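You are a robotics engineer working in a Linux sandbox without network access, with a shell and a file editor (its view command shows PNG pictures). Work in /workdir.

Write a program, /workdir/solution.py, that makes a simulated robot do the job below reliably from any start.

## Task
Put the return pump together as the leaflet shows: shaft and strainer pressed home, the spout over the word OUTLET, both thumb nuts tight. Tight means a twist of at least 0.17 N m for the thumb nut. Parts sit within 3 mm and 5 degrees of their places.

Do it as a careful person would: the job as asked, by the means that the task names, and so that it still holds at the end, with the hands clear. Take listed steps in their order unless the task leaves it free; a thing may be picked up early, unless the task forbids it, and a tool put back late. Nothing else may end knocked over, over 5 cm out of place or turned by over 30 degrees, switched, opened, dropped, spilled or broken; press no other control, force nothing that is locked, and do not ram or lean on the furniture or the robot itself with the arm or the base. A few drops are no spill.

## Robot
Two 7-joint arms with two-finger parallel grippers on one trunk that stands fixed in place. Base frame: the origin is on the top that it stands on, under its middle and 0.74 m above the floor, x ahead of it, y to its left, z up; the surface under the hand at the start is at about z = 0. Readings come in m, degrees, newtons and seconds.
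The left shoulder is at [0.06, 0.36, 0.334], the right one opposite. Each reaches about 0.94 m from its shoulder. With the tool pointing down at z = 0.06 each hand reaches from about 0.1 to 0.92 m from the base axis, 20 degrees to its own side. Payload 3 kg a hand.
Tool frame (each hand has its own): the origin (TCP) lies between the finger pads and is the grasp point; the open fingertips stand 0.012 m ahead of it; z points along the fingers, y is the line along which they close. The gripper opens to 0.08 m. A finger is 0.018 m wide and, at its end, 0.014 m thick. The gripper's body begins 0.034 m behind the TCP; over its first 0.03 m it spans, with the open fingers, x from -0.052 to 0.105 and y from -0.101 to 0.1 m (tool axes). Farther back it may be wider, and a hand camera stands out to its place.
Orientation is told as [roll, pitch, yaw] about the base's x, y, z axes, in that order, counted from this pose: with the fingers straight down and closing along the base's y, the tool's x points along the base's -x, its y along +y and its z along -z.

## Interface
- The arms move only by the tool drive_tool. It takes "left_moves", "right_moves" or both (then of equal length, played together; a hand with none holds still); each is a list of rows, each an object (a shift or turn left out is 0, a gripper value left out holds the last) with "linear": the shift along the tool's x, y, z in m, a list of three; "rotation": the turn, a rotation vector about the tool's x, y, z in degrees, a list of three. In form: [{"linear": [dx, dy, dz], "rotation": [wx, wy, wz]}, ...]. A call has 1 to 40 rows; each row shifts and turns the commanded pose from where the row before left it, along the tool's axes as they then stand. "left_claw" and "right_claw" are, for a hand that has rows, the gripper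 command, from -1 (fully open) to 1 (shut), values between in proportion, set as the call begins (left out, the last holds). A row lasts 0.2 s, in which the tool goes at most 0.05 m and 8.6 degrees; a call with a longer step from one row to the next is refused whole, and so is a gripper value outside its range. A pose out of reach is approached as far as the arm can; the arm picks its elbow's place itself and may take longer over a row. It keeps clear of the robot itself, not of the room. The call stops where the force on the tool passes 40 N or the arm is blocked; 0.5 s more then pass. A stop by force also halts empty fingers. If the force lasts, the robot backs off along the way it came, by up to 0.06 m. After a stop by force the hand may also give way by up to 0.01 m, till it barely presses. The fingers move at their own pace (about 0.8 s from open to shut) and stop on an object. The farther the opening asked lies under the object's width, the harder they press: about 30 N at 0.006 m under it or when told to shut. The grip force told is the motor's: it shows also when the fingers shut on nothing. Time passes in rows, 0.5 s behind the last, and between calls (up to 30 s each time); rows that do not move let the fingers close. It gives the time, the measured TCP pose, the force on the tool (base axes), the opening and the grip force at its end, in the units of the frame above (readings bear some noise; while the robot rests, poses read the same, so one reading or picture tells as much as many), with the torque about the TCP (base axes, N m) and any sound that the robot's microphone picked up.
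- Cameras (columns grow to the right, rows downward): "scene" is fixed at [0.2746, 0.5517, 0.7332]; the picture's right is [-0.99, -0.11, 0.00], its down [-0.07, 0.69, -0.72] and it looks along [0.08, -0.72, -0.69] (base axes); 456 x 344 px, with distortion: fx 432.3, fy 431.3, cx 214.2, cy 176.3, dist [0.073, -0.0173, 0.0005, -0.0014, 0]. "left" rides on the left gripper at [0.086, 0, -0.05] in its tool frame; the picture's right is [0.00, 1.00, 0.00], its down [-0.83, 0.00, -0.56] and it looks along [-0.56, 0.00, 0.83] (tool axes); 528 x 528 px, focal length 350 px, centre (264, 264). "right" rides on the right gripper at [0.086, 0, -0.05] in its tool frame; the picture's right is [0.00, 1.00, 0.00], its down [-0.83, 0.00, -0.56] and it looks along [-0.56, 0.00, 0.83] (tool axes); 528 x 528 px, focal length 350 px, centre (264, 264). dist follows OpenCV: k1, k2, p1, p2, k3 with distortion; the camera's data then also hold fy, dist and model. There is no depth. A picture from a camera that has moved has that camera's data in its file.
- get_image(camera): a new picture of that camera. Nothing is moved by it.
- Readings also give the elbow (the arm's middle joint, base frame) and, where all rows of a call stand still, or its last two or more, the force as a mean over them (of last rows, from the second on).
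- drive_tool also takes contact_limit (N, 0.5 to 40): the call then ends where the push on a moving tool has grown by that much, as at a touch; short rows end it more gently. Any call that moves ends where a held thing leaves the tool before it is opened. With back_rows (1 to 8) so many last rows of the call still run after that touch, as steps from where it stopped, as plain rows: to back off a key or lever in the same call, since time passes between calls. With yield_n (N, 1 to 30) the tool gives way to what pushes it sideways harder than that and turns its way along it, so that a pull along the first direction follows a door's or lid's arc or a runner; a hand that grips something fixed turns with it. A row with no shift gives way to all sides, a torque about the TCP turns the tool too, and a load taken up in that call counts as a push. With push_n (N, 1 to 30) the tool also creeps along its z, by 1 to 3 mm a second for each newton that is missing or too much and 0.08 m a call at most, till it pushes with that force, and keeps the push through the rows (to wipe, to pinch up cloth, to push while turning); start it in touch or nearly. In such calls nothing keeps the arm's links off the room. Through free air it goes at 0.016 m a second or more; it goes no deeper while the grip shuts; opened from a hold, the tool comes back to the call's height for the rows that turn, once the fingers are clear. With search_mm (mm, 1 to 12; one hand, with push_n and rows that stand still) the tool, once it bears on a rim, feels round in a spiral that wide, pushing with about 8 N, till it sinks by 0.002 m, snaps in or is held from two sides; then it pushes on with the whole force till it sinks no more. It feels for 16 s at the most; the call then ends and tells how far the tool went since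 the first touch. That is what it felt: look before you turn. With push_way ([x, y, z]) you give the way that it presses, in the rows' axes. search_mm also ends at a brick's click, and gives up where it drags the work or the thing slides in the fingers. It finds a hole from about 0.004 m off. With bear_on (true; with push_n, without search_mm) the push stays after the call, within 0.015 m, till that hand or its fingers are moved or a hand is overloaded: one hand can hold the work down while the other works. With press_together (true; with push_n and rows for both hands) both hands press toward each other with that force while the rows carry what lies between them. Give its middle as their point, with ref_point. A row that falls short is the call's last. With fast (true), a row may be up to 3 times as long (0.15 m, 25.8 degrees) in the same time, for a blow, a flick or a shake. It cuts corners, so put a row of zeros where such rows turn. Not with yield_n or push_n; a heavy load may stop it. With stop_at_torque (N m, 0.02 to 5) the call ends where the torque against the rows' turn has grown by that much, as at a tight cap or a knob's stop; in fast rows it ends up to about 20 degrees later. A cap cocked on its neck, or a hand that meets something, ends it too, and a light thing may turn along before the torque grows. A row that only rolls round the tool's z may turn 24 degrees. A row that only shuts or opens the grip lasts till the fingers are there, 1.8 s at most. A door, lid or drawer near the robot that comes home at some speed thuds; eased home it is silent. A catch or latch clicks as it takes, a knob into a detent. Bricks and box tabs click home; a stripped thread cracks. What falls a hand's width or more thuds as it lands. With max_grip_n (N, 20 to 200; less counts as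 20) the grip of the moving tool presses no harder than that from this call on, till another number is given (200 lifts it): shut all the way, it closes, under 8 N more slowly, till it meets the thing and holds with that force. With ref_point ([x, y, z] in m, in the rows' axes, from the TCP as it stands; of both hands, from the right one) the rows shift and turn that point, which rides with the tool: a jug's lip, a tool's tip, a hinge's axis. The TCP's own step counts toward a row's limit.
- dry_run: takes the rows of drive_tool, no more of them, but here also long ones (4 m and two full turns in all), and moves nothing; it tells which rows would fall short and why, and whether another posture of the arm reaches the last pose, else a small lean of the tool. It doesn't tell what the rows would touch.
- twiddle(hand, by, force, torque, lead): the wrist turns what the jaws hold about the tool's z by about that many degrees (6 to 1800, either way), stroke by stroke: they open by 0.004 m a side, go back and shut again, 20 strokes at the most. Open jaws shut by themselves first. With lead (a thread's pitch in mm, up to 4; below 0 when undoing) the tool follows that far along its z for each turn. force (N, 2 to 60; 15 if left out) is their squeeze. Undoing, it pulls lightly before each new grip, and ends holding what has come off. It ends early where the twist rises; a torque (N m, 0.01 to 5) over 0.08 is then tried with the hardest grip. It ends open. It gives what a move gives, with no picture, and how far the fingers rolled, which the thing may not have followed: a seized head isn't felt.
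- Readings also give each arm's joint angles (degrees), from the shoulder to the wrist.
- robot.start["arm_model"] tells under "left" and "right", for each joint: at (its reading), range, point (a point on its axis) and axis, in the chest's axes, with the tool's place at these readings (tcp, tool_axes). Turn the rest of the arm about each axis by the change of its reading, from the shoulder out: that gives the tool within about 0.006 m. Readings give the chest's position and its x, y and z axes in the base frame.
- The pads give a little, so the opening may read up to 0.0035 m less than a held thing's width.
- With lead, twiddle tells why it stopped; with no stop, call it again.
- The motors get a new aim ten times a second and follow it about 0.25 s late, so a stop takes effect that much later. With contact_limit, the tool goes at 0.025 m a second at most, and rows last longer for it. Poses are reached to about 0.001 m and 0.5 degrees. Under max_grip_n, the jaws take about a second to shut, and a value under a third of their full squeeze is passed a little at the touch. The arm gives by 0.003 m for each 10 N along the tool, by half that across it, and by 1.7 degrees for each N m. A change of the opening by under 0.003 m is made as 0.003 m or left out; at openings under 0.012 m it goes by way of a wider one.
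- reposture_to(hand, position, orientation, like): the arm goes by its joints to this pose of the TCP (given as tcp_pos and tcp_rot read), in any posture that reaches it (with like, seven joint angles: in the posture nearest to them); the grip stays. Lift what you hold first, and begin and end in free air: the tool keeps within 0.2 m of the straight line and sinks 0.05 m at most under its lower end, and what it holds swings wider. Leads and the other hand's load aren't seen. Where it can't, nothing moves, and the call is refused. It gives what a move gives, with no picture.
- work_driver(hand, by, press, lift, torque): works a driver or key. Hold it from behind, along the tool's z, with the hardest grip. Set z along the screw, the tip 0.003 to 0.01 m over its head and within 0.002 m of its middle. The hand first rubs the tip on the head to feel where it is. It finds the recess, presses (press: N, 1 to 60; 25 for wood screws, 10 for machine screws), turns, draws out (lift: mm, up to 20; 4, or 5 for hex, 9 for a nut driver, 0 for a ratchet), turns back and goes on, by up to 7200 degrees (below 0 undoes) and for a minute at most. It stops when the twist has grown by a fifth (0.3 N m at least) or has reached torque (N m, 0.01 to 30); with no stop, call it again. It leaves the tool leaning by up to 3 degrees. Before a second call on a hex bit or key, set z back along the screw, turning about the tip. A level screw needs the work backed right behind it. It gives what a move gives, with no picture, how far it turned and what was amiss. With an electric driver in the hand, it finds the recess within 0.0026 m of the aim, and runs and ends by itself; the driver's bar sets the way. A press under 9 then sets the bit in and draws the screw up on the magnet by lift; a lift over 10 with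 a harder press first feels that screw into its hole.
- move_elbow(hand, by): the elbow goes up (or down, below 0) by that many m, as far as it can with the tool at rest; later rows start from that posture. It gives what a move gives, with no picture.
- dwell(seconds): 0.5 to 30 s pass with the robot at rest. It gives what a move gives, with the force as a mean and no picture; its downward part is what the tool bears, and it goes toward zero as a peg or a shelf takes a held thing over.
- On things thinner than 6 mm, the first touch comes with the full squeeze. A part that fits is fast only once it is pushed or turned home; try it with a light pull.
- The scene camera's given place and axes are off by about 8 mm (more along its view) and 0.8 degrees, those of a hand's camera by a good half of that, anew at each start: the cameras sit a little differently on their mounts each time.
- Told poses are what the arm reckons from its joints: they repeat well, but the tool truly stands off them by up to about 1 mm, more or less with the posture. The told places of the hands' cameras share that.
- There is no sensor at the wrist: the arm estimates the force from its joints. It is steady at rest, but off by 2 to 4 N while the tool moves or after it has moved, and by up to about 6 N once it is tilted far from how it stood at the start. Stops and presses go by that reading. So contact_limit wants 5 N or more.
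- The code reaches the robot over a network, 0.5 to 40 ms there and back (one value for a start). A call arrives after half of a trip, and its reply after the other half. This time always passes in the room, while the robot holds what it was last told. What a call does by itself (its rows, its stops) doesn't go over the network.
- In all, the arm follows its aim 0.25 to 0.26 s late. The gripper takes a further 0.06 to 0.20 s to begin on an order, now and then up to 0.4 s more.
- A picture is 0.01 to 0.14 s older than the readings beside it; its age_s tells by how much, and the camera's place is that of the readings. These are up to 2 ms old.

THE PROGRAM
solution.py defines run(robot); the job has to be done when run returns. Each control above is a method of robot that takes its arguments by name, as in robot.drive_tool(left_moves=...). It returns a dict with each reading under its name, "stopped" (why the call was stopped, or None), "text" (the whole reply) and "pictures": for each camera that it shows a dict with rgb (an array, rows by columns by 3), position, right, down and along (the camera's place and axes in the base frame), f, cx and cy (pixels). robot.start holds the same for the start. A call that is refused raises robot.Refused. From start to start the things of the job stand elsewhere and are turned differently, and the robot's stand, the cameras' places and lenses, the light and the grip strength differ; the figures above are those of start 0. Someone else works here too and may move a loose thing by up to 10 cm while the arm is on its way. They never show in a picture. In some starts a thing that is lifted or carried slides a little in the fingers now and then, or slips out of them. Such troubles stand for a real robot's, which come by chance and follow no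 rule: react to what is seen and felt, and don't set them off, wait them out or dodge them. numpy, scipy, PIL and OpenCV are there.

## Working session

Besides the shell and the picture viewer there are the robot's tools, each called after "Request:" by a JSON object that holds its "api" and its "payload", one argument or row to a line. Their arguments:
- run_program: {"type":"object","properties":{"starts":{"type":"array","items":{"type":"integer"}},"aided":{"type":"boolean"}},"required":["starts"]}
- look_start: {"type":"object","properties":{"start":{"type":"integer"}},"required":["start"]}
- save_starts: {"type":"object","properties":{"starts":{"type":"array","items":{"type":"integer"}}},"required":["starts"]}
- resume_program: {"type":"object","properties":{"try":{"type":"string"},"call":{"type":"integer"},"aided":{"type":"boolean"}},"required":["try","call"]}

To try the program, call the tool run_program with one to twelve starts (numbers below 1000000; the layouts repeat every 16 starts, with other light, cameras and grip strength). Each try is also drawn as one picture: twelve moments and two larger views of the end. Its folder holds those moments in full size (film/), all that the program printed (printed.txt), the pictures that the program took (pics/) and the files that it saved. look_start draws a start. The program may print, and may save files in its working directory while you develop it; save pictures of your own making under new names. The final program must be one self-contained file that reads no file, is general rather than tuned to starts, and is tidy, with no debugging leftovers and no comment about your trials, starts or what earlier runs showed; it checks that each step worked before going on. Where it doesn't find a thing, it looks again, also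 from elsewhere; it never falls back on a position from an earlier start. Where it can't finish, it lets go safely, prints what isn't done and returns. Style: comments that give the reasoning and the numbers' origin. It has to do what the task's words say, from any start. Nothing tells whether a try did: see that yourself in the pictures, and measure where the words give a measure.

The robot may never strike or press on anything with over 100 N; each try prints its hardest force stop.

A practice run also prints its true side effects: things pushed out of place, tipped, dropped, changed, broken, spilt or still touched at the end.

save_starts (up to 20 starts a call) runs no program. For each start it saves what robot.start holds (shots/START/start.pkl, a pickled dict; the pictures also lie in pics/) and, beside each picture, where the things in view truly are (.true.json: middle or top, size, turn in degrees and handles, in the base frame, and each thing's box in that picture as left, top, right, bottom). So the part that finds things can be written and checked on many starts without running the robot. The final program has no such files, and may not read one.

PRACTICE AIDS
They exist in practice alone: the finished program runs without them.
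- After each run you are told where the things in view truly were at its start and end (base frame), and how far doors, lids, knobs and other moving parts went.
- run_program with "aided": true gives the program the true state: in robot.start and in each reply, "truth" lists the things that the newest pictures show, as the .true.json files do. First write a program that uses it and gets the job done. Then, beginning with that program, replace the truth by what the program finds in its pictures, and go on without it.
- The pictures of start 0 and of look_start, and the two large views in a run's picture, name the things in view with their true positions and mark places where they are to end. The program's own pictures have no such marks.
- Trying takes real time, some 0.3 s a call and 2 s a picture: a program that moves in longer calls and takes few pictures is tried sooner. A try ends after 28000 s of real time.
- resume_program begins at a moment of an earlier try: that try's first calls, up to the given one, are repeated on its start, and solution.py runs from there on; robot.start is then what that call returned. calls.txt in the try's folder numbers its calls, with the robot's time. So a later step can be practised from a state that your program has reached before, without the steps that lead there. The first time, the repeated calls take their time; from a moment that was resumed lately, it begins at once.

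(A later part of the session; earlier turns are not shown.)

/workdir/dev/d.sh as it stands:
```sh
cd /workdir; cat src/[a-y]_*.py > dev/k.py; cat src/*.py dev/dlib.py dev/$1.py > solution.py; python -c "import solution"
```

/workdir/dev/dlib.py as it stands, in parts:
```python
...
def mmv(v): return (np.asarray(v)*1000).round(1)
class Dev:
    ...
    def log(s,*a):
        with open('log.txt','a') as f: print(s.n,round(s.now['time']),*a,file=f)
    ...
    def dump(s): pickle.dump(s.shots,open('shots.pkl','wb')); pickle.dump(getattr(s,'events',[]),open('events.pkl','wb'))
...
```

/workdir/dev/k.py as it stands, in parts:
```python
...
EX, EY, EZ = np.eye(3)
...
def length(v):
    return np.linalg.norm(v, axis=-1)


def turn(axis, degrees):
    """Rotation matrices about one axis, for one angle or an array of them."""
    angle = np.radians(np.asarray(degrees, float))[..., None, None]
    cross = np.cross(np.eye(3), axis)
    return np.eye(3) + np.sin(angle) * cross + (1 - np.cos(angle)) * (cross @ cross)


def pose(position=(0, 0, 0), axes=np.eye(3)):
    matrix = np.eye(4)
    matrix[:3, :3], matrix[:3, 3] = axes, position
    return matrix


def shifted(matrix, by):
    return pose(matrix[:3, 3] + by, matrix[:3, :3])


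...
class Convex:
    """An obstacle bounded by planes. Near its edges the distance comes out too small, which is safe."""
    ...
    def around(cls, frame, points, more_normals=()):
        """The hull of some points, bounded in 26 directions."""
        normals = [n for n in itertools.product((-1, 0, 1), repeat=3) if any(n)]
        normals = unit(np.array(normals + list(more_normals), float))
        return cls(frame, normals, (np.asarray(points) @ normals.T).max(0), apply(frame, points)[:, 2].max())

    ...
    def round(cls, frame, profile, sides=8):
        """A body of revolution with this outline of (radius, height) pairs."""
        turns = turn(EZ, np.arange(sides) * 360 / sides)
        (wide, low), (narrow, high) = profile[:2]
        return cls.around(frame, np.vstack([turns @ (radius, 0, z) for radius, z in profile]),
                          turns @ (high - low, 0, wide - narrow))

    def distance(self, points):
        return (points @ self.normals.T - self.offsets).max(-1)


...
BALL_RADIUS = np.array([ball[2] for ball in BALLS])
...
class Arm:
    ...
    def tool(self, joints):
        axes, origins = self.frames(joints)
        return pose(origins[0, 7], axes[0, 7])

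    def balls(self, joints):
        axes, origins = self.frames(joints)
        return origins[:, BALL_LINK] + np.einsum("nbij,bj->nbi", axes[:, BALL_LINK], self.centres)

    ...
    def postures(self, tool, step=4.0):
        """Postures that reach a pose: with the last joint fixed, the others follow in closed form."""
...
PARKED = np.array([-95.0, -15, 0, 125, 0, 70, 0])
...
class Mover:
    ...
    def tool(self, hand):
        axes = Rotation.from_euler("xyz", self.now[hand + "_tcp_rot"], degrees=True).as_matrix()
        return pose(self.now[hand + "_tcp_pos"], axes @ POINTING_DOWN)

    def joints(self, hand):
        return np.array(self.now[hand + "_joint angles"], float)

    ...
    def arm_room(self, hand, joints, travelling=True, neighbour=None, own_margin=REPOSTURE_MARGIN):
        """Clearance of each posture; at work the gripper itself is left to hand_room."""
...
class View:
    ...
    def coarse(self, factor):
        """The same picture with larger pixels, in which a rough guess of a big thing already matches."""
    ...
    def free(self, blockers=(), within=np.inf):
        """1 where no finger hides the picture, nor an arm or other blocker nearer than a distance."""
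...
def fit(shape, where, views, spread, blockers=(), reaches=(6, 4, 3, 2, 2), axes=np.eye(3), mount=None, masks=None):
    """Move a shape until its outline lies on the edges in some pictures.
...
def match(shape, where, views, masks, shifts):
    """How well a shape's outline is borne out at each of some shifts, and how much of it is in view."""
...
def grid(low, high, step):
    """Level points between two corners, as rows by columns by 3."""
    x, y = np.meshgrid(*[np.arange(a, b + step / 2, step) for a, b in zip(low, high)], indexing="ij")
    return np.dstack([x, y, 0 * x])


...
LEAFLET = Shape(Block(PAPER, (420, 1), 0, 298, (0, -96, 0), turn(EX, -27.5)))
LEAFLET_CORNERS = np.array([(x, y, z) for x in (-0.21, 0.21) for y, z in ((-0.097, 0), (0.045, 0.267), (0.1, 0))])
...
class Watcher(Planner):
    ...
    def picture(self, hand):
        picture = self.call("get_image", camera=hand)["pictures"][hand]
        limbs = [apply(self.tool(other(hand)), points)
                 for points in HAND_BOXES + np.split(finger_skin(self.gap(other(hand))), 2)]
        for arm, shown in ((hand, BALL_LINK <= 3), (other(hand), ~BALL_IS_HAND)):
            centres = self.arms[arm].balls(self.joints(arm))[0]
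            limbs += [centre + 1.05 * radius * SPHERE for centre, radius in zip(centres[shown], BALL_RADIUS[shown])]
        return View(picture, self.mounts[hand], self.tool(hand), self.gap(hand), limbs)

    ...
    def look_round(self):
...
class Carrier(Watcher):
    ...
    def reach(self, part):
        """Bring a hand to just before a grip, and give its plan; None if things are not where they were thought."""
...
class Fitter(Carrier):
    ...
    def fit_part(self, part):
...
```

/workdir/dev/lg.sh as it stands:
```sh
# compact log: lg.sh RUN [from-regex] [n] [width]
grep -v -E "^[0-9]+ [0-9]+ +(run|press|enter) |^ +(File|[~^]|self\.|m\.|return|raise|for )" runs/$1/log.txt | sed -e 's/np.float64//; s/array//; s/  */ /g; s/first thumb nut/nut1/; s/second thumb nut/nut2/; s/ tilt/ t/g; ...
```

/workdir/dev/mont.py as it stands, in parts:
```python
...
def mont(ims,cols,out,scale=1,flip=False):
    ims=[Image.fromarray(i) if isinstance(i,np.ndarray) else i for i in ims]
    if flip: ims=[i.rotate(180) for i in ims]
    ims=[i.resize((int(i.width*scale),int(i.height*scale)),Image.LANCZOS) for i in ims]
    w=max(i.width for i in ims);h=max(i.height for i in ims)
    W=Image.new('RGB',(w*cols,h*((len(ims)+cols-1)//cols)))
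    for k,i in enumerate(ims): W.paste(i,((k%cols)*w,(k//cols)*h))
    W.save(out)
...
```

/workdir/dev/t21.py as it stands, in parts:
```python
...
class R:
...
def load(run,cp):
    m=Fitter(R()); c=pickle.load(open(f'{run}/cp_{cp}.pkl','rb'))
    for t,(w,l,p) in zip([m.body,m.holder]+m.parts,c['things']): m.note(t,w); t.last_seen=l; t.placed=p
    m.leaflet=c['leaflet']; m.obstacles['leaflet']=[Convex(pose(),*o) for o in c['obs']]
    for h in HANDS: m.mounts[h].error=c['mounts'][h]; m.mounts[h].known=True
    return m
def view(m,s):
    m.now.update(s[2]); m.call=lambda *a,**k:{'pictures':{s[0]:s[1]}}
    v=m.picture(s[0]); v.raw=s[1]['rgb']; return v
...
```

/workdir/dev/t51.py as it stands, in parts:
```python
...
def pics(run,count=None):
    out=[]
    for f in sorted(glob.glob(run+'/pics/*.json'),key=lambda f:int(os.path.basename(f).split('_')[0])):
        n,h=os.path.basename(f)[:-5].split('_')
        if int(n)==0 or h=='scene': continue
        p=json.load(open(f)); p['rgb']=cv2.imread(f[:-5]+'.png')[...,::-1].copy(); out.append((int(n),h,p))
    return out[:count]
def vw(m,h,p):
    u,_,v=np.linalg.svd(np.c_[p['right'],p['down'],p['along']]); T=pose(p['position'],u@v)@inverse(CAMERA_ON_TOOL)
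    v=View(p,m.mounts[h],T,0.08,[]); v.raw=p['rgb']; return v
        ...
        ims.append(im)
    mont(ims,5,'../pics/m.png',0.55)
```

Request:
{"api": "run_program", "payload": {
  "starts": [109],
  "aided": true
}}

```text
start 109: the program ran to its end; ended at 123 s after 85 calls; force stops 0; side effects: none; picture: runs/067_start109/film.png
truly, at the start (base frame, m): impeller middle [0.258, 0.355, 0.033], turned 124.0 degrees; orange seal ring middle [0.184, 0.492, 0.021], turned -129.0 degrees; blue pump cover middle [0.251, -0.29, 0.021], turned -99.0 degrees; ceramic shaft middle [0.242, 0.565, 0.051], turned -129.0 degrees; thumb nut middle [0.415, 0.064, 0.013], turned 104.0 degrees; thumb nut middle [0.097, 0.125, 0.013], turned 43.0 degrees; intake strainer middle [0.375, -0.112, 0.018], turned 34.0 degrees; leaflet middle [0.591, 0.268, 0.133], turned -97.0 degrees
truly, at the end (base frame, m): impeller middle [0.258, 0.355, 0.033], turned 124.0 degrees; orange seal ring middle [0.184, 0.492, 0.021], turned -129.0 degrees; blue pump cover middle [0.251, -0.29, 0.021], turned -99.0 degrees; ceramic shaft middle [0.242, 0.565, 0.051], turned -129.0 degrees; thumb nut middle [0.415, 0.064, 0.013], turned 104.0 degrees; thumb nut middle [0.097, 0.125, 0.013], turned 43.0 degrees; intake strainer middle [0.375, -0.112, 0.018], turned 34.0 degrees; leaflet middle [0.591, 0.268, 0.133], turned -97.0 degrees; pump parts holder middle [0.205, 0.52, 0.014], turned -129.0 degrees
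leaflet guess [0.596 0.264] -95.0 -> [0.5901 0.2706] -96.72209819451446 10
leaflet guess [0.5901 0.2706] -96.72209819451446 -> [0.5938 0.2674] -97.3750693769191 18
```

```bash
cd /workdir; cat > dev/x12.py <<'E'
class D(Dev,Assembler):
    def path(s,hand,goal):
        p=super().path(hand,goal); Q=[s.joints(hand)]+list(p)
        s.log('PATH',hand,np.round(Q).tolist(),'rooms',[round(1000*s.arm_room(hand,np.linspace(a,b,80)).min()) for a,b in zip(Q,Q[1:])],'ends',mmv(s.arm_room(hand,np.array([Q[0],Q[-1]]))),list(s.obstacles)); return p
    def leg(s,hand,joints,halve=2):
        super().leg(hand,joints,halve); s.log('  leg',joints.round(),s.joints(hand))
def run(robot):
    m=D(robot); m.look_round(); m.fit_part(m.shaft); m.reach(m.impeller); m.dump()
E
sh dev/d.sh x12
```

```text
(no output)
```

Request:
{"api": "run_program", "payload": {
  "starts": [109],
  "aided": true
}}

```text
start 109: the program ran to its end; ended at 257 s after 152 calls; force stops 0; side effects: none; picture: runs/068_start109/film.png
truly, at the start (base frame, m): impeller middle [0.258, 0.355, 0.033], turned 124.0 degrees; orange seal ring middle [0.184, 0.492, 0.021], turned -129.0 degrees; blue pump cover middle [0.251, -0.29, 0.021], turned -99.0 degrees; ceramic shaft middle [0.242, 0.565, 0.051], turned -129.0 degrees; thumb nut middle [0.415, 0.064, 0.013], turned 104.0 degrees; thumb nut middle [0.097, 0.125, 0.013], turned 43.0 degrees; intake strainer middle [0.375, -0.112, 0.018], turned 34.0 degrees; leaflet middle [0.591, 0.268, 0.133], turned -97.0 degrees
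truly, at the end (base frame, m): impeller middle [0.189, 0.307, 0.019], turned 123.0 degrees; orange seal ring middle [0.184, 0.492, 0.021], turned -129.0 degrees; ceramic shaft middle [0.29, 0.18, 0.071], turned 139.0 degrees; thumb nut middle [0.097, 0.125, 0.013], turned 43.0 degrees; pump parts holder middle [0.205, 0.52, 0.014], turned -129.0 degrees; leaflet middle [0.591, 0.268, 0.133], turned -97.0 degrees
```

```bash
cd /workdir; sh dev/lg.sh 068_start109 "CHECKPOINT 0" 30 420
```

```text
138 234 CHECKPOINT 0 cpu 43
138 234 PLAN impeller [257.8 356.6 32.8] ((1.6), 'right', 'tilt', 15, 'camera down', 'w', 38, '', '', ([289.6, 180.7, 41.8]))
138 234 PATH left [[29.0, 0.0, 16.0, 146.0, -11.0, 78.0, -9.0], [-150.0, -15.0, 0.0, 125.0, 0.0, 70.0, 0.0]] rooms [42] ends [ 41.7 134.9] ['leaflet', 'pump body', 'holder', 'seal ring', 'cover', 'impeller', 'strainer', 'nut1', 'shaft']
139 238 leg [-16. -4. 12. 140. -8. 76. -6.] [-12.2 -3.6 8.4 140.4 -8.5 76.3 -6.1]
140 240 leg [-61. -7. 8. 135. -6. 74. -4.] [-59.1 -7.2 6.7 135.1 -5.7 74.3 -4.3]
141 242 leg [-105. -11. 4. 130. -3. 72. -2.] [-101.3 -11.3 0.3 130.2 -3.6 72. -1.3]
142 244 leg [-150. -15. 0. 125. 0. 70. 0.] [-148.8 -15. -1.2 124.9 -0.3 70.2 0.2]
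142 244 PATH right [[-92.0, -15.0, -3.0, 125.0, -1.0, 70.0, 1.0], [26.0, 17.0, 17.0, 107.0, -4.0, 78.0, -57.0], [58.0, 43.0, 17.0, 85.0, 3.0, 47.0, -71.0]] rooms [69, 27] ends [134.4 26.7] ['leaflet', 'pump body', 'holder', 'seal ring', 'cover', 'impeller', 'strainer', 'nut1', 'shaft']
143 247 leg [-52. -5. 4. 119. -2. 73. -18.] [-54.5 -4.5 5.7 118.8 -1.9 72.9 -18.4]
144 250 leg [-13. 6. 10. 113. -3. 76. -38.] [-14.1 6.2 11.5 112.6 -3.3 75.5 -37.6]
145 252 leg [ 26. 17. 17. 107. -4. 78. -57.] [ 25.3 16.6 18.2 106.9 -4.4 78. -56.6]
146 254 leg [ 58. 43. 17. 85. 3. 47. -71.] [ 56.6 43.5 18.2 85.3 1.7 47.3 -70.1]
148 255 refit impeller 0.65 est [257.5 356.1 32.9] t 0.0 | err [ 0.5 -1.1 0.1] t 0 z [0.0, 0.066] shot 23
148 255 refit seal ring 0.86 est [183.8 492.8 21.2] t 0.0 | err [ 0.2 -0.8 -0.2] t 0 z [0.019, 0.023] shot 23
152 257 refit impeller 0.0 est [256.2 358.3 32.9] t 0.0 | err [-68.2 -51.3 -13.9] t 83 z [-0.003, 0.04] shot 24
152 257 spot impeller False
```

```bash
cd /workdir/dev; cat > t52.py <<'E'
from t21 import *
m=load('../runs/068_start109','0')
S=np.array([-91.6, -15.0, -3.1, 124.9, -1.0, 70.1, 0.9])
m.now.update({'left_joint angles':np.array([-147.8, -15.1, -2.0, 125.1, -0.6, 69.9, 0.3]),'right_joint angles':S})
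b=np.array([18.3, 27.0, 37.7, 118.2, -10.3, 21.1, -51.0]); g=np.array([52.2, 45.5, 24.2, 83.9, -3.7, 48.9, -70.7])
print((m.arm_room('right',np.linspace(S,b,57))*1000).round())
arm=m.arms['right']
for P in arm.postures(arm.tool(b),2.0):
    if np.abs(P-b).max()<25: print(P.round(),round(1000*m.arm_room('right',np.linspace(S,P,57)).min()),round(1000*m.arm_room('right',np.linspace(g,P,57)).min()))
for seed in range(12):
    m.random=np.random.default_rng(seed); Q=[S]+m.path('right',g)
    print([round(1000*m.arm_room('right',np.linspace(a,b,200)).min()) for a,b in zip(Q,Q[1:])],Q[1].round())
E
python t52.py
```

```text
[134. 136. 137. 139. 140. 142. 143. 145. 146. 148. 149. 151. 153. 154. 156. 156. 156. 156. 156. 155. 155. 155. 155. 155. 154. 150. 136. 121. 106.  94.  82.  72.  63.
  56.  51.  47.  43.  39.  37.  36.  36.  38.  42.  48.  55.  64.  74.  86.  98.  75.  60.  49.  26.  25.  38.  60.  83.]
[ 39.  22.  17. 118.  13.  21. -67.] 25 33
[ 36.  23.  20. 118.  10.  21. -65.] 25 33
[ 33.  23.  23. 118.   7.  21. -63.] 26 33
[ 30.  24.  26. 118.   4.  21. -61.] 26 33
[ 28.  24.  29. 118.   1.  21. -59.] 27 33
[ 25.  25.  31. 118.  -2.  21. -57.] 26 33
[ 23.  26.  33. 118.  -5.  21. -55.] 26 33
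[ 20.  26.  36. 118.  -7.  21. -53.] 25 33
[ 18.  27.  38. 118. -10.  21. -51.] 25 33
[ 16.  28.  40. 118. -13.  21. -49.] 24 33
[ 14.  29.  42. 118. -16.  22. -47.] 24 33
[ 12.  30.  44. 118. -19.  22. -45.] 23 33
[ 10.  31.  46. 118. -22.  22. -43.] 23 33
[  9.  32.  47. 117. -25.  23. -41.] 22 33
[  7.  33.  49. 117. -28.  24. -39.] 22 33
[  5.  34.  51. 117. -31.  24. -37.] 21 33
[  3.  35.  53. 117. -34.  25. -35.] 20 33
[20, 33] [ 18.  27.  38. 118. -11.  21. -50.]
[32, 33] [ 35.  20.  17. 119.  -1.  33. -57.]
[59, 33] [ 21.   6.  23.  58.  11.  66. -40.]
[28, 33] [ 16.  29.  43. 109.  -7.  51. -54.]
[61, 33] [ 14.  11.  26. 137.  -7.  35. -18.]
[67, 28] [  9.  27.  32. 110. -12.  95. -66.]
[48, 33] [ 31.  20.  16. 106.  11.  62. -48.]
[28, 28] [ 38.  38.  37.  93.  17.  68. -43.]
[108, 33] [  9.  13.  27. 121. -10.  83. -44.]
[40, 25] [ 21.  18.  20. 128. -38.  64. -50.]
[40, 33] [ 19.  31.  42. 114.   3.  46. -27.]
[93, 33] [ 11.  13.  37. 123. -20.  56. -42.]
```

```bash
cd /workdir/dev; cat > t53.py <<'E'
from t21 import *
for run,cp in (('../runs/068_start109','0'),('../runs/059_start45','look')):
    m=load(run,cp); A=m.obstacles['leaflet'][0]
    B=Convex.around(m.leaflet,LEAFLET_CORNERS+np.sign(LEAFLET_CORNERS)*0.004,[(0,-0.267,0.142),(0,0.267,0.055)])
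    print(m.leaflet.round(3),np.abs(A.normals-B.normals).max(),np.abs(A.offsets-B.offsets).max())
    S=np.array([-91.6, -15.0, -3.1, 124.9, -1.0, 70.1, 0.9]);b=np.array([18.3, 27.0, 37.7, 118.2, -10.3, 21.1, -51.0])
    for s in (S,PARKED):
        Q=np.linspace(s,b,57)[46:]; bl=m.arms['right'].balls(Q)
        for P in (A,B): print(((P.distance(bl)-BALL_RADIUS).min(1)*1000).round(),(P.distance(bl)-BALL_RADIUS).argmin(1))
    print(Q.round(1)[[0,6]])
E
python t53.py
```

```text
[[-0.126  0.992  0.     0.606]
 [-0.992 -0.126  0.     0.364]
 [ 0.    -0.     1.     0.   ]
 [ 0.     0.     0.     1.   ]] 0.0 0.0
[146. 121.  98.  75.  60.  49.  26.  25.  38.  60.  83.] [22 28 28 28 28 24 24 24 24 24 24]
[146. 121.  98.  75.  60.  49.  26.  25.  38.  60.  83.] [22 28 28 28 28 24 24 24 24 24 24]
[146. 122.  98.  76.  61.  49.  26.  25.  38.  60.  83.] [22 28 28 28 28 24 24 24 24 24 24]
[146. 122.  98.  76.  61.  49.  26.  25.  38.  60.  83.] [22 28 28 28 28 24 24 24 24 24 24]
[[ -1.9  19.5  31.  119.4  -8.5  29.8 -41.9]
 [ 10.2  24.   35.  118.7  -9.6  24.6 -47.4]]
[[-0.127  0.992  0.     0.595]
 [-0.992 -0.127  0.     0.268]
 [ 0.    -0.     1.     0.   ]
 [ 0.     0.     0.     1.   ]] 0.0 0.0
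[ 49.  25.   8.   3. -23. -20.  -2.  18.  39.  61.  84.] [28 28 28 25 24 24 24 24 24 24 24]
[ 49.  25.   8.   3. -23. -20.  -2.  18.  39.  61.  84.] [28 28 28 25 24 24 24 24 24 24 24]
[ 50.  25.   9.   3. -22. -20.  -3.  17.  39.  61.  84.] [28 28 28 25 24 24 24 24 24 24 24]
[ 50.  25.   9.   3. -22. -20.  -3.  17.  39.  61.  84.] [28 28 28 25 24 24 24 24 24 24 24]
[[ -1.9  19.5  31.  119.4  -8.5  29.8 -41.9]
 [ 10.2  24.   35.  118.7  -9.6  24.6 -47.4]]
```

```bash
cd /workdir; cd dev; cat > t54.py <<'E'
from t21 import *
def cands(views,K=8):
    masks=[v.free() for v in views]
    guesses=[pose((0.56,0,0),turn(EZ,yaw)) for yaw in range(-135,-44,5)]
    shifts=grid((-0.18,-0.42),(0.18,0.42),0.012).reshape(-1,3)
    sc=np.array([match(LEAFLET,g,views,masks,shifts)[0] for g in guesses])
    best=sc.max(0); out=[]
    for k in np.argsort(-best):
        if all(length(shifts[k]-shifts[j])>0.04 for j in out): out.append(k)
        if len(out)==K: break
    return [(shifted(guesses[sc[:,k].argmax()],shifts[k]),best[k]) for k in out]
if __name__=='__main__':
  for r in sys.argv[1:]:
    S=pickle.load(open(r+'/shots.pkl','rb')); m=Fitter(R())
    T=[t for s in S for t in s[2].get('truth',[]) if 'leaf' in t['name']][0]
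    V=[view(m,s).coarse(4) for s in S[:10]]; t=time.time(); o=[]
    for w,s0 in cands(V,6):
        w2,sup=fit(LEAFLET,w,V,[0.02,0.02,0,0,0,5],reaches=(4,3,2)); c=match(LEAFLET,w2,V,[v.free() for v in V],np.zeros((1,3)))[0][0]
        o.append(f"{1000*length(w2[:2,3]-T['centre'][:2]):.0f}mm {s0:.2f}/{sup:.2f}/{c:.2f}")
    print(r[-12:],' | '.join(o),f'{time.time()-t:.0f}s',flush=True)
E
python t54.py ../runs/068_start109 ../runs/067_start109 ../runs/055_start* > /tmp/a.txt & python t54.py ../runs/059_start* > /tmp/b.txt; wait; cat /tmp/a.txt /tmp/b.txt
```

```text
068_start109 98mm 0.62/0.68/0.59 | 3mm 0.62/0.88/0.73 | 146mm 0.50/0.42/0.37 | 39mm 0.41/0.56/0.37 | 55mm 0.33/0.40/0.38 | 89mm 0.33/0.39/0.37 5s
067_start109 3mm 0.62/0.88/0.73 | 99mm 0.61/0.71/0.59 | 144mm 0.50/0.45/0.37 | 39mm 0.41/0.56/0.38 | 54mm 0.34/0.39/0.39 | 93mm 0.33/0.44/0.32 5s
/055_start26 3mm 0.66/0.80/0.72 | 101mm 0.45/0.51/0.43 | 95mm 0.39/0.48/0.37 | 93mm 0.39/0.51/0.42 | 54mm 0.38/0.38/0.34 | 229mm 0.33/0.39/0.35 5s
/055_start27 2mm 0.86/0.96/0.84 | 94mm 0.49/0.53/0.47 | 95mm 0.48/0.51/0.46 | 229mm 0.41/0.42/0.40 | 76mm 0.36/0.41/0.27 | 124mm 0.36/0.43/0.36 5s
/055_start28 6mm 0.57/0.80/0.62 | 93mm 0.36/0.53/0.40 | 93mm 0.31/0.37/0.31 | 229mm 0.29/0.44/0.29 | 283mm 0.28/0.37/0.28 | 52mm 0.28/0.43/0.27 5s
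/055_start29 6mm 0.62/0.83/0.73 | 98mm 0.58/0.63/0.56 | 149mm 0.44/0.38/0.45 | 93mm 0.31/0.29/0.18 | 88mm 0.30/0.36/0.31 | 110mm 0.29/0.37/0.34 5s
/055_start30 6mm 0.76/0.85/0.82 | 100mm 0.48/0.54/0.47 | 53mm 0.45/0.49/0.42 | 106mm 0.44/0.46/0.47 | 233mm 0.42/0.47/0.43 | 55mm 0.39/0.47/0.43 5s
/055_start31 3mm 0.70/0.88/0.75 | 100mm 0.49/0.56/0.51 | 229mm 0.40/0.49/0.42 | 169mm 0.35/0.38/0.32 | 73mm 0.33/0.42/0.33 | 93mm 0.32/0.39/0.31 5s
/055_start32 5mm 0.71/0.88/0.72 | 101mm 0.47/0.55/0.48 | 229mm 0.40/0.42/0.44 | 95mm 0.39/0.47/0.37 | 61mm 0.37/0.39/0.37 | 49mm 0.34/0.44/0.34 5s
/055_start33 1mm 0.66/0.87/0.80 | 95mm 0.41/0.54/0.42 | 230mm 0.34/0.35/0.32 | 98mm 0.33/0.53/0.44 | 125mm 0.30/0.50/0.35 | 51mm 0.29/0.31/0.29 5s
/055_start34 3mm 0.66/0.76/0.68 | 95mm 0.39/0.41/0.39 | 55mm 0.37/0.37/0.37 | 231mm 0.32/0.40/0.31 | 82mm 0.31/0.35/0.32 | 187mm 0.28/0.29/0.23 5s
/055_start35 2mm 0.68/0.71/0.71 | 99mm 0.45/0.53/0.47 | 91mm 0.31/0.39/0.34 | 37mm 0.31/0.46/0.37 | 101mm 0.30/0.36/0.32 | 50mm 0.26/0.39/0.32 5s
/055_start36 9mm 0.83/0.91/0.95 | 231mm 0.47/0.52/0.49 | 96mm 0.46/0.51/0.51 | 97mm 0.46/0.39/0.45 | 68mm 0.43/0.46/0.43 | 142mm 0.38/0.45/0.37 5s
/055_start37 1mm 0.72/0.85/0.71 | 92mm 0.45/0.48/0.41 | 91mm 0.42/0.44/0.38 | 62mm 0.40/0.41/0.42 | 30mm 0.38/0.44/0.35 | 140mm 0.37/0.44/0.36 5s
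/059_start38 2mm 0.65/0.83/0.78 | 94mm 0.57/0.65/0.61 | 127mm 0.49/0.56/0.55 | 92mm 0.31/0.40/0.34 | 108mm 0.25/0.44/0.36 | 28mm 0.24/0.46/0.41 5s
/059_start39 3mm 0.68/0.90/0.78 | 222mm 0.45/0.57/0.43 | 89mm 0.44/0.60/0.42 | 106mm 0.36/0.51/0.37 | 336mm 0.33/0.44/0.37 | 37mm 0.33/0.37/0.35 5s
/059_start40 2mm 0.69/0.82/0.77 | 230mm 0.46/0.44/0.45 | 92mm 0.42/0.51/0.44 | 98mm 0.37/0.45/0.39 | 145mm 0.33/0.38/0.36 | 80mm 0.32/0.34/0.36 5s
/059_start41 2mm 0.87/0.90/0.85 | 96mm 0.49/0.55/0.50 | 232mm 0.40/0.42/0.40 | 109mm 0.40/0.49/0.41 | 129mm 0.37/0.51/0.40 | 44mm 0.34/0.46/0.33 5s
/059_start42 2mm 0.59/0.76/0.71 | 103mm 0.43/0.49/0.37 | 42mm 0.39/0.39/0.38 | 92mm 0.36/0.49/0.37 | 23mm 0.33/0.53/0.41 | 85mm 0.33/0.38/0.29 5s
/059_start43 4mm 0.81/0.88/0.81 | 103mm 0.47/0.51/0.45 | 88mm 0.40/0.53/0.41 | 233mm 0.37/0.41/0.36 | 73mm 0.35/0.39/0.23 | 39mm 0.32/0.44/0.45 5s
/059_start44 3mm 0.58/0.83/0.68 | 100mm 0.38/0.56/0.42 | 229mm 0.36/0.44/0.37 | 50mm 0.33/0.53/0.34 | 142mm 0.29/0.44/0.31 | 193mm 0.27/0.32/0.20 5s
/059_start45 3mm 0.67/0.93/0.80 | 99mm 0.60/0.73/0.62 | 147mm 0.51/0.49/0.42 | 91mm 0.32/0.45/0.34 | 42mm 0.32/0.58/0.40 | 37mm 0.30/0.50/0.35 5s
/059_start46 3mm 0.62/0.81/0.73 | 98mm 0.41/0.45/0.37 | 92mm 0.34/0.39/0.36 | 231mm 0.34/0.37/0.36 | 64mm 0.34/0.45/0.32 | 194mm 0.32/0.39/0.31 5s
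/059_start47 5mm 0.76/0.78/0.77 | 98mm 0.49/0.58/0.56 | 235mm 0.41/0.47/0.48 | 38mm 0.37/0.43/0.37 | 131mm 0.37/0.50/0.38 | 265mm 0.33/0.35/0.35 5s
/059_start51 2mm 0.72/0.86/0.75 | 99mm 0.50/0.60/0.49 | 88mm 0.36/0.43/0.32 | 40mm 0.33/0.52/0.31 | 107mm 0.29/0.38/0.37 | 135mm 0.27/0.31/0.27 5s
/059_start52 3mm 0.69/0.92/0.86 | 230mm 0.46/0.50/0.44 | 97mm 0.43/0.44/0.43 | 95mm 0.42/0.50/0.48 | 148mm 0.37/0.43/0.40 | 13mm 0.37/0.65/0.56 5s
```

```bash
cd /workdir/dev; cat > t55.py <<'E'
from t51 import *
run=sys.argv[1]; P=pics(run); calls=[l.split() for l in open(run+'/calls.txt') if 'get_image' in l]
a,b=int(sys.argv[2]),int(sys.argv[3]); ims=[]
for k,((n,h,p),c) in enumerate(zip(P,calls)):
    if a<=k<b:
        print(k,n,h,'call',c[0],'t',c[1],np.round(p['position'],3),np.round(p['along'],2))
        im=cv2.resize(p['rgb'],(300,300),interpolation=cv2.INTER_AREA); cv2.putText(im,f'{k} c{c[0]}',(5,20),0,0.6,(255,255,0),2); ims.append(im)
mont(ims,5,'../pics/m.png')
E
python t55.py ../runs/061_start102 36 61
```

```text
36 335 right call 298 t 482.2 [0.397 0.059 0.123] [-0.45  0.33 -0.83]
37 356 right call 318 t 508.6 [0.376 0.085 0.158] [-0.4  -0.39 -0.83]
38 368 left call 329 t 530.3 [0.331 0.037 0.231] [-0.05 -0.05 -1.  ]
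39 372 left call 333 t 533.1 [0.332 0.039 0.153] [-0.05 -0.05 -1.  ]
40 389 left call 349 t 556.3 [0.317 0.32  0.094] [-0.86 -0.5   0.07]
41 423 left call 382 t 595.8 [0.314 0.318 0.091] [-0.87 -0.49  0.09]
42 429 right call 387 t 603.1 [0.17  0.096 0.223] [ 0.3   0.81 -0.5 ]
43 455 left call 412 t 640.4 [0.351 0.037 0.2  ] [ 0.  0. -1.]
44 458 left call 415 t 643.3 [0.351 0.018 0.231] [-0.   -0.07 -1.  ]
45 462 left call 419 t 646.1 [0.351 0.02  0.154] [-0.   -0.07 -1.  ]
46 482 left call 438 t 670.9 [0.317 0.32  0.093] [-0.86 -0.5   0.07]
47 522 left call 477 t 717.3 [0.36  0.345 0.136] [-0.86 -0.5   0.06]
48 532 right call 487 t 735.1 [0.304 0.161 0.244] [-0.38  0.66 -0.64]
49 536 right call 491 t 740.0 [0.37  0.274 0.245] [-0.77  0.   -0.64]
50 547 left call 501 t 759.5 [0.234 0.276 0.38 ] [-0.  0. -1.]
51 556 right call 510 t 783.3 [0.201 0.108 0.241] [-0.32  0.56 -0.77]
52 562 right call 515 t 789.8 [0.361 0.273 0.318] [-0.64  0.01 -0.77]
53 569 left call 522 t 817.8 [0.132 0.59  0.52 ] [ 0.  0. -1.]
54 578 right call 530 t 837.4 [0.392 0.356 0.164] [-0.56 -0.32 -0.77]
55 581 right call 533 t 840.0 [0.281 0.421 0.164] [-0.   -0.64 -0.77]
56 592 left call 544 t 860.4 [0.088 0.739 0.247] [-0.   -0.64 -0.77]
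57 600 left call 552 t 871.8 [0.255 0.643 0.247] [-0.56 -0.32 -0.77]
58 609 left call 560 t 885.9 [0.084 0.736 0.247] [ 0.   -0.64 -0.77]
59 617 left call 568 t 897.1 [0.252 0.639 0.247] [-0.56 -0.32 -0.77]
60 622 left call 573 t 904.4 [0.252 0.35  0.52 ] [-0. -0. -1.]
```

View /workdir/pics/m.png

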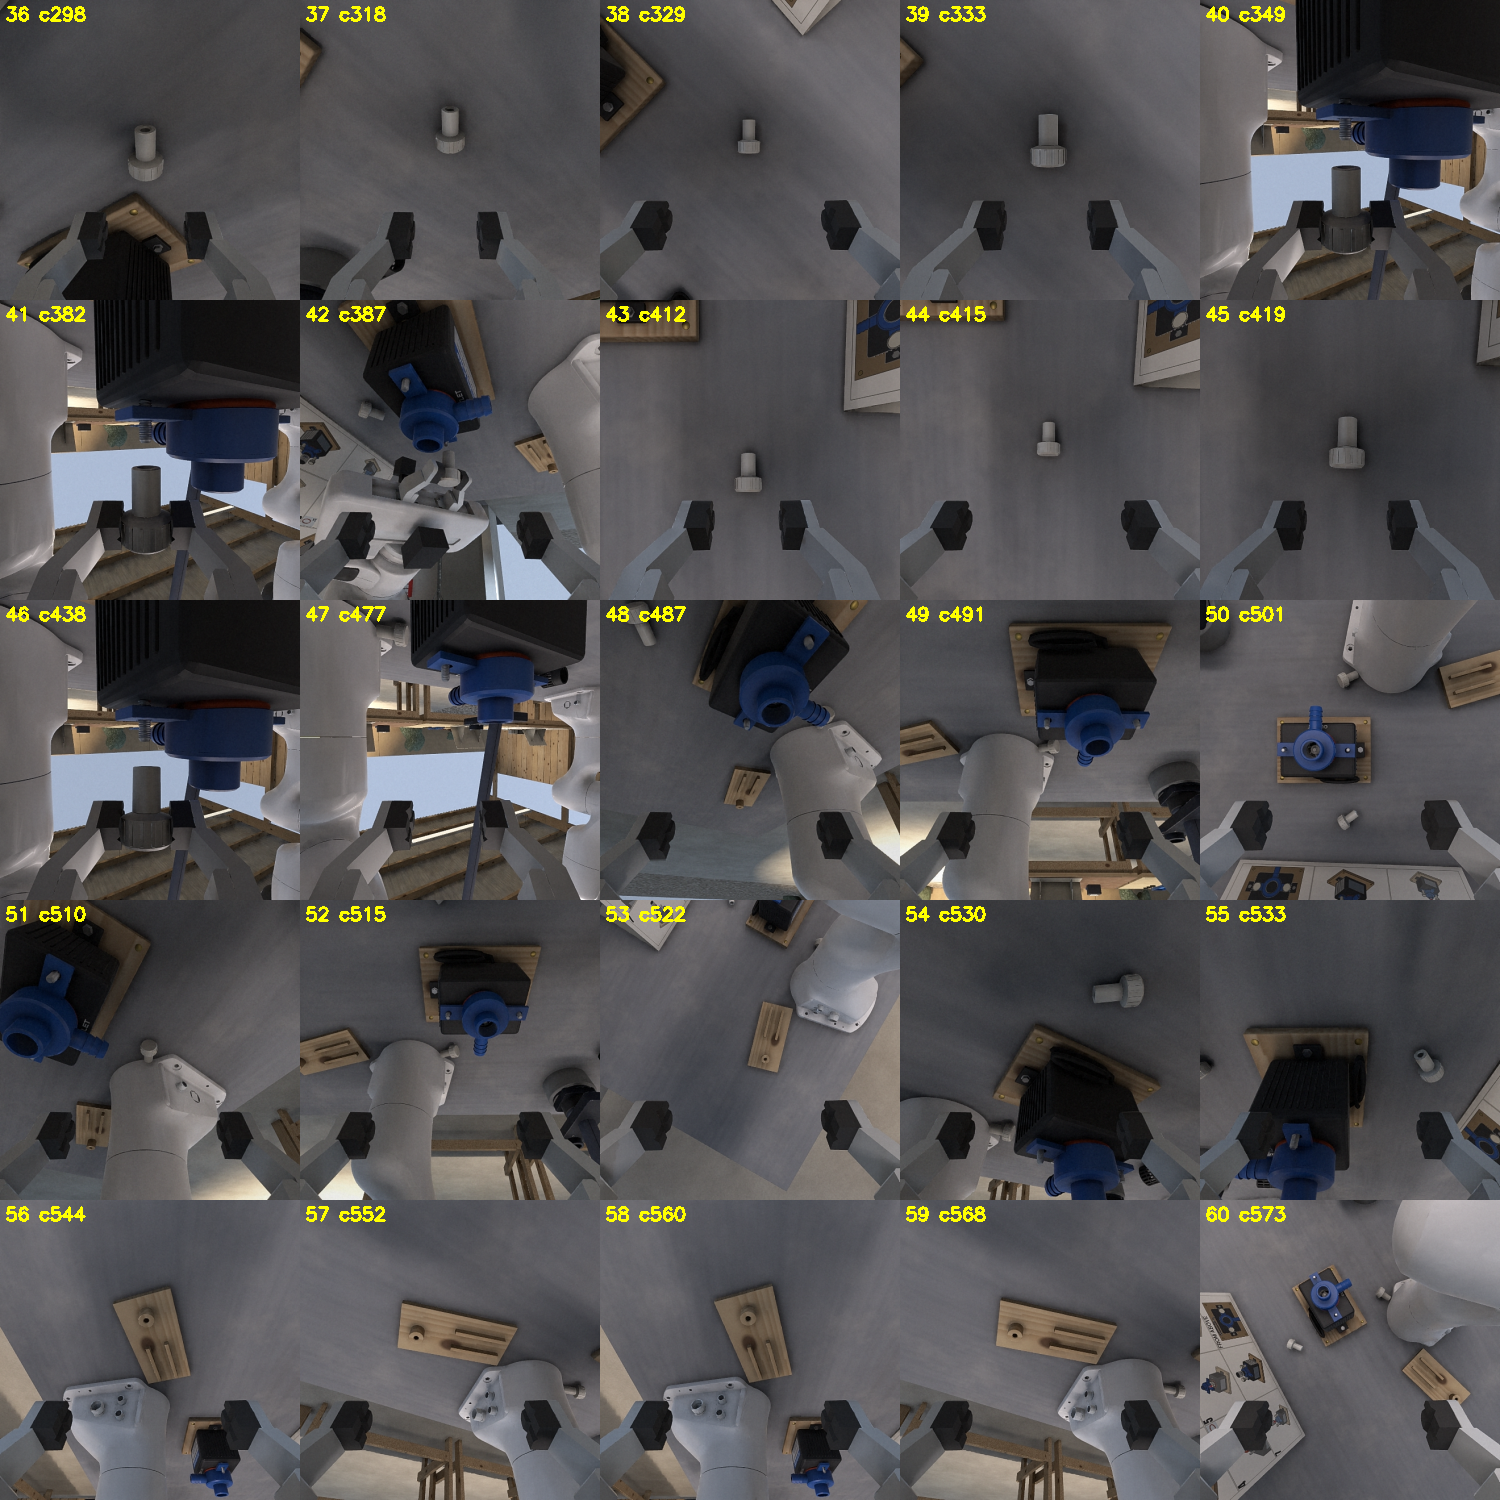

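```bash
cd /workdir; awk '$1>=436 && $1<=478' runs/061_start102/calls.txt | awk '{printf "%s:%s:%s ", $1,$2,substr($4,1,5)} END{print ""}'; cat > solution.py <<'E'
def run(robot):
    s=robot.start
    print({k:s[k] for k in s if k.startswith('left_')})
    for c in ('left',):
        r=robot.get_image(camera=c)
        print([(t['name'],t['centre'],t.get('tilt'),t.get('foot_top_z')) for t in r['truth'] if 'nut' in t['name'] or 'cover' in t['name']])
E
```

```text
436:668.1:drive 437:670.8:drive 438:670.9:get_i 439:672.1:drive 440:674.5:drive 441:675.2:drive 442:676.6:drive 443:677.8:drive 444:679.1:drive 445:680.4:drive 446:681.5:drive 447:682.5:drive 448:683.8:drive 449:684.5:drive 450:686.2:drive 451:687.4:drive 452:688.7:drive 453:690.0:drive 454:691.0:drive 455:691.7:drive 456:693.0:drive 457:693.7:drive 458:695.4:drive 459:696.5:drive 460:697.8:drive 461:699.1:drive 462:700.1:drive 463:701.0:drive 464:702.3:drive 465:703.1:drive 466:704.9:drive 467:706.0:drive 468:707.3:drive 469:708.6:drive 470:710.2:drive 471:711.7:drive 472:713.2:drive 473:714.0:drive 474:715.1:drive 475:715.2:dry_r 476:717.3:drive 477:717.3:get_i 478:719.5:repos 
```

Request:
{"api": "resume_program", "payload": {
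  "try": "061_start102",
  "call": 473,
  "aided": true
}}

```text
start 102: the program ran to its end; ended at 714 s after 1 calls; force stops 0; side effects: rp nut1 is still touched; picture: runs/069_start102/film.png
truly, at the start (base frame, m): impeller middle [0.341, 0.344, 0.033], turned 67.0 degrees; orange seal ring middle [0.109, 0.509, 0.021], turned -74.0 degrees; blue pump cover middle [0.215, -0.058, 0.021], turned 116.0 degrees; ceramic shaft middle [0.084, 0.599, 0.051], turned -74.0 degrees; thumb nut middle [0.368, 0.276, 0.013], turned 126.0 degrees; thumb nut middle [0.339, 0.104, 0.013], turned -36.0 degrees; intake strainer middle [0.109, -0.053, 0.018], turned 175.0 degrees; leaflet middle [0.552, 0.276, 0.133], turned -92.0 degrees
truly, at the end (base frame, m): orange seal ring middle [0.239, 0.231, 0.086], turned -179.0 degrees; blue pump cover middle [0.223, 0.229, 0.109], turned -90.0 degrees; thumb nut middle [0.368, 0.276, 0.013], turned 126.0 degrees; thumb nut middle [0.235, 0.272, 0.116], turned 15.0 degrees; intake strainer middle [0.109, -0.053, 0.018], turned 175.0 degrees; leaflet middle [0.552, 0.276, 0.133], turned -92.0 degrees; pump parts holder middle [0.1, 0.54, 0.014], turned -74.0 degrees; rod holder middle [0.155, -0.79, 0.014], turned -90.0 degrees; long arch rock middle [0.242, -0.79, 0.015], turned -90.0 degrees
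{'left_tcp_pos': [0.2393, 0.2742, 0.1261], 'left_tcp_rot': [0.2, -59.6, -149.8], 'left_force': [-0.3, -4.6, 0.8], 'left_torque': [-0.15, 0.54, 0.01], 'left_finger_gap': 0.0234, 'left_grasp_force': 33.7, 'left_joint angles': [-98.4, -12.3, 102.5, 159.3, 36.5, 81.1, -179.3], 'left_elbow': [0.152, 0.2881, 0.639]}
[('blue pump cover', [0.223, 0.229, 0.109], 0, [0.088, 0.13]), ('thumb nut', [0.368, 0.276, 0.013], 90, [0.0, 0.025]), ('thumb nut', [0.235, 0.272, 0.116], 13, [0.095, 0.137])]
```

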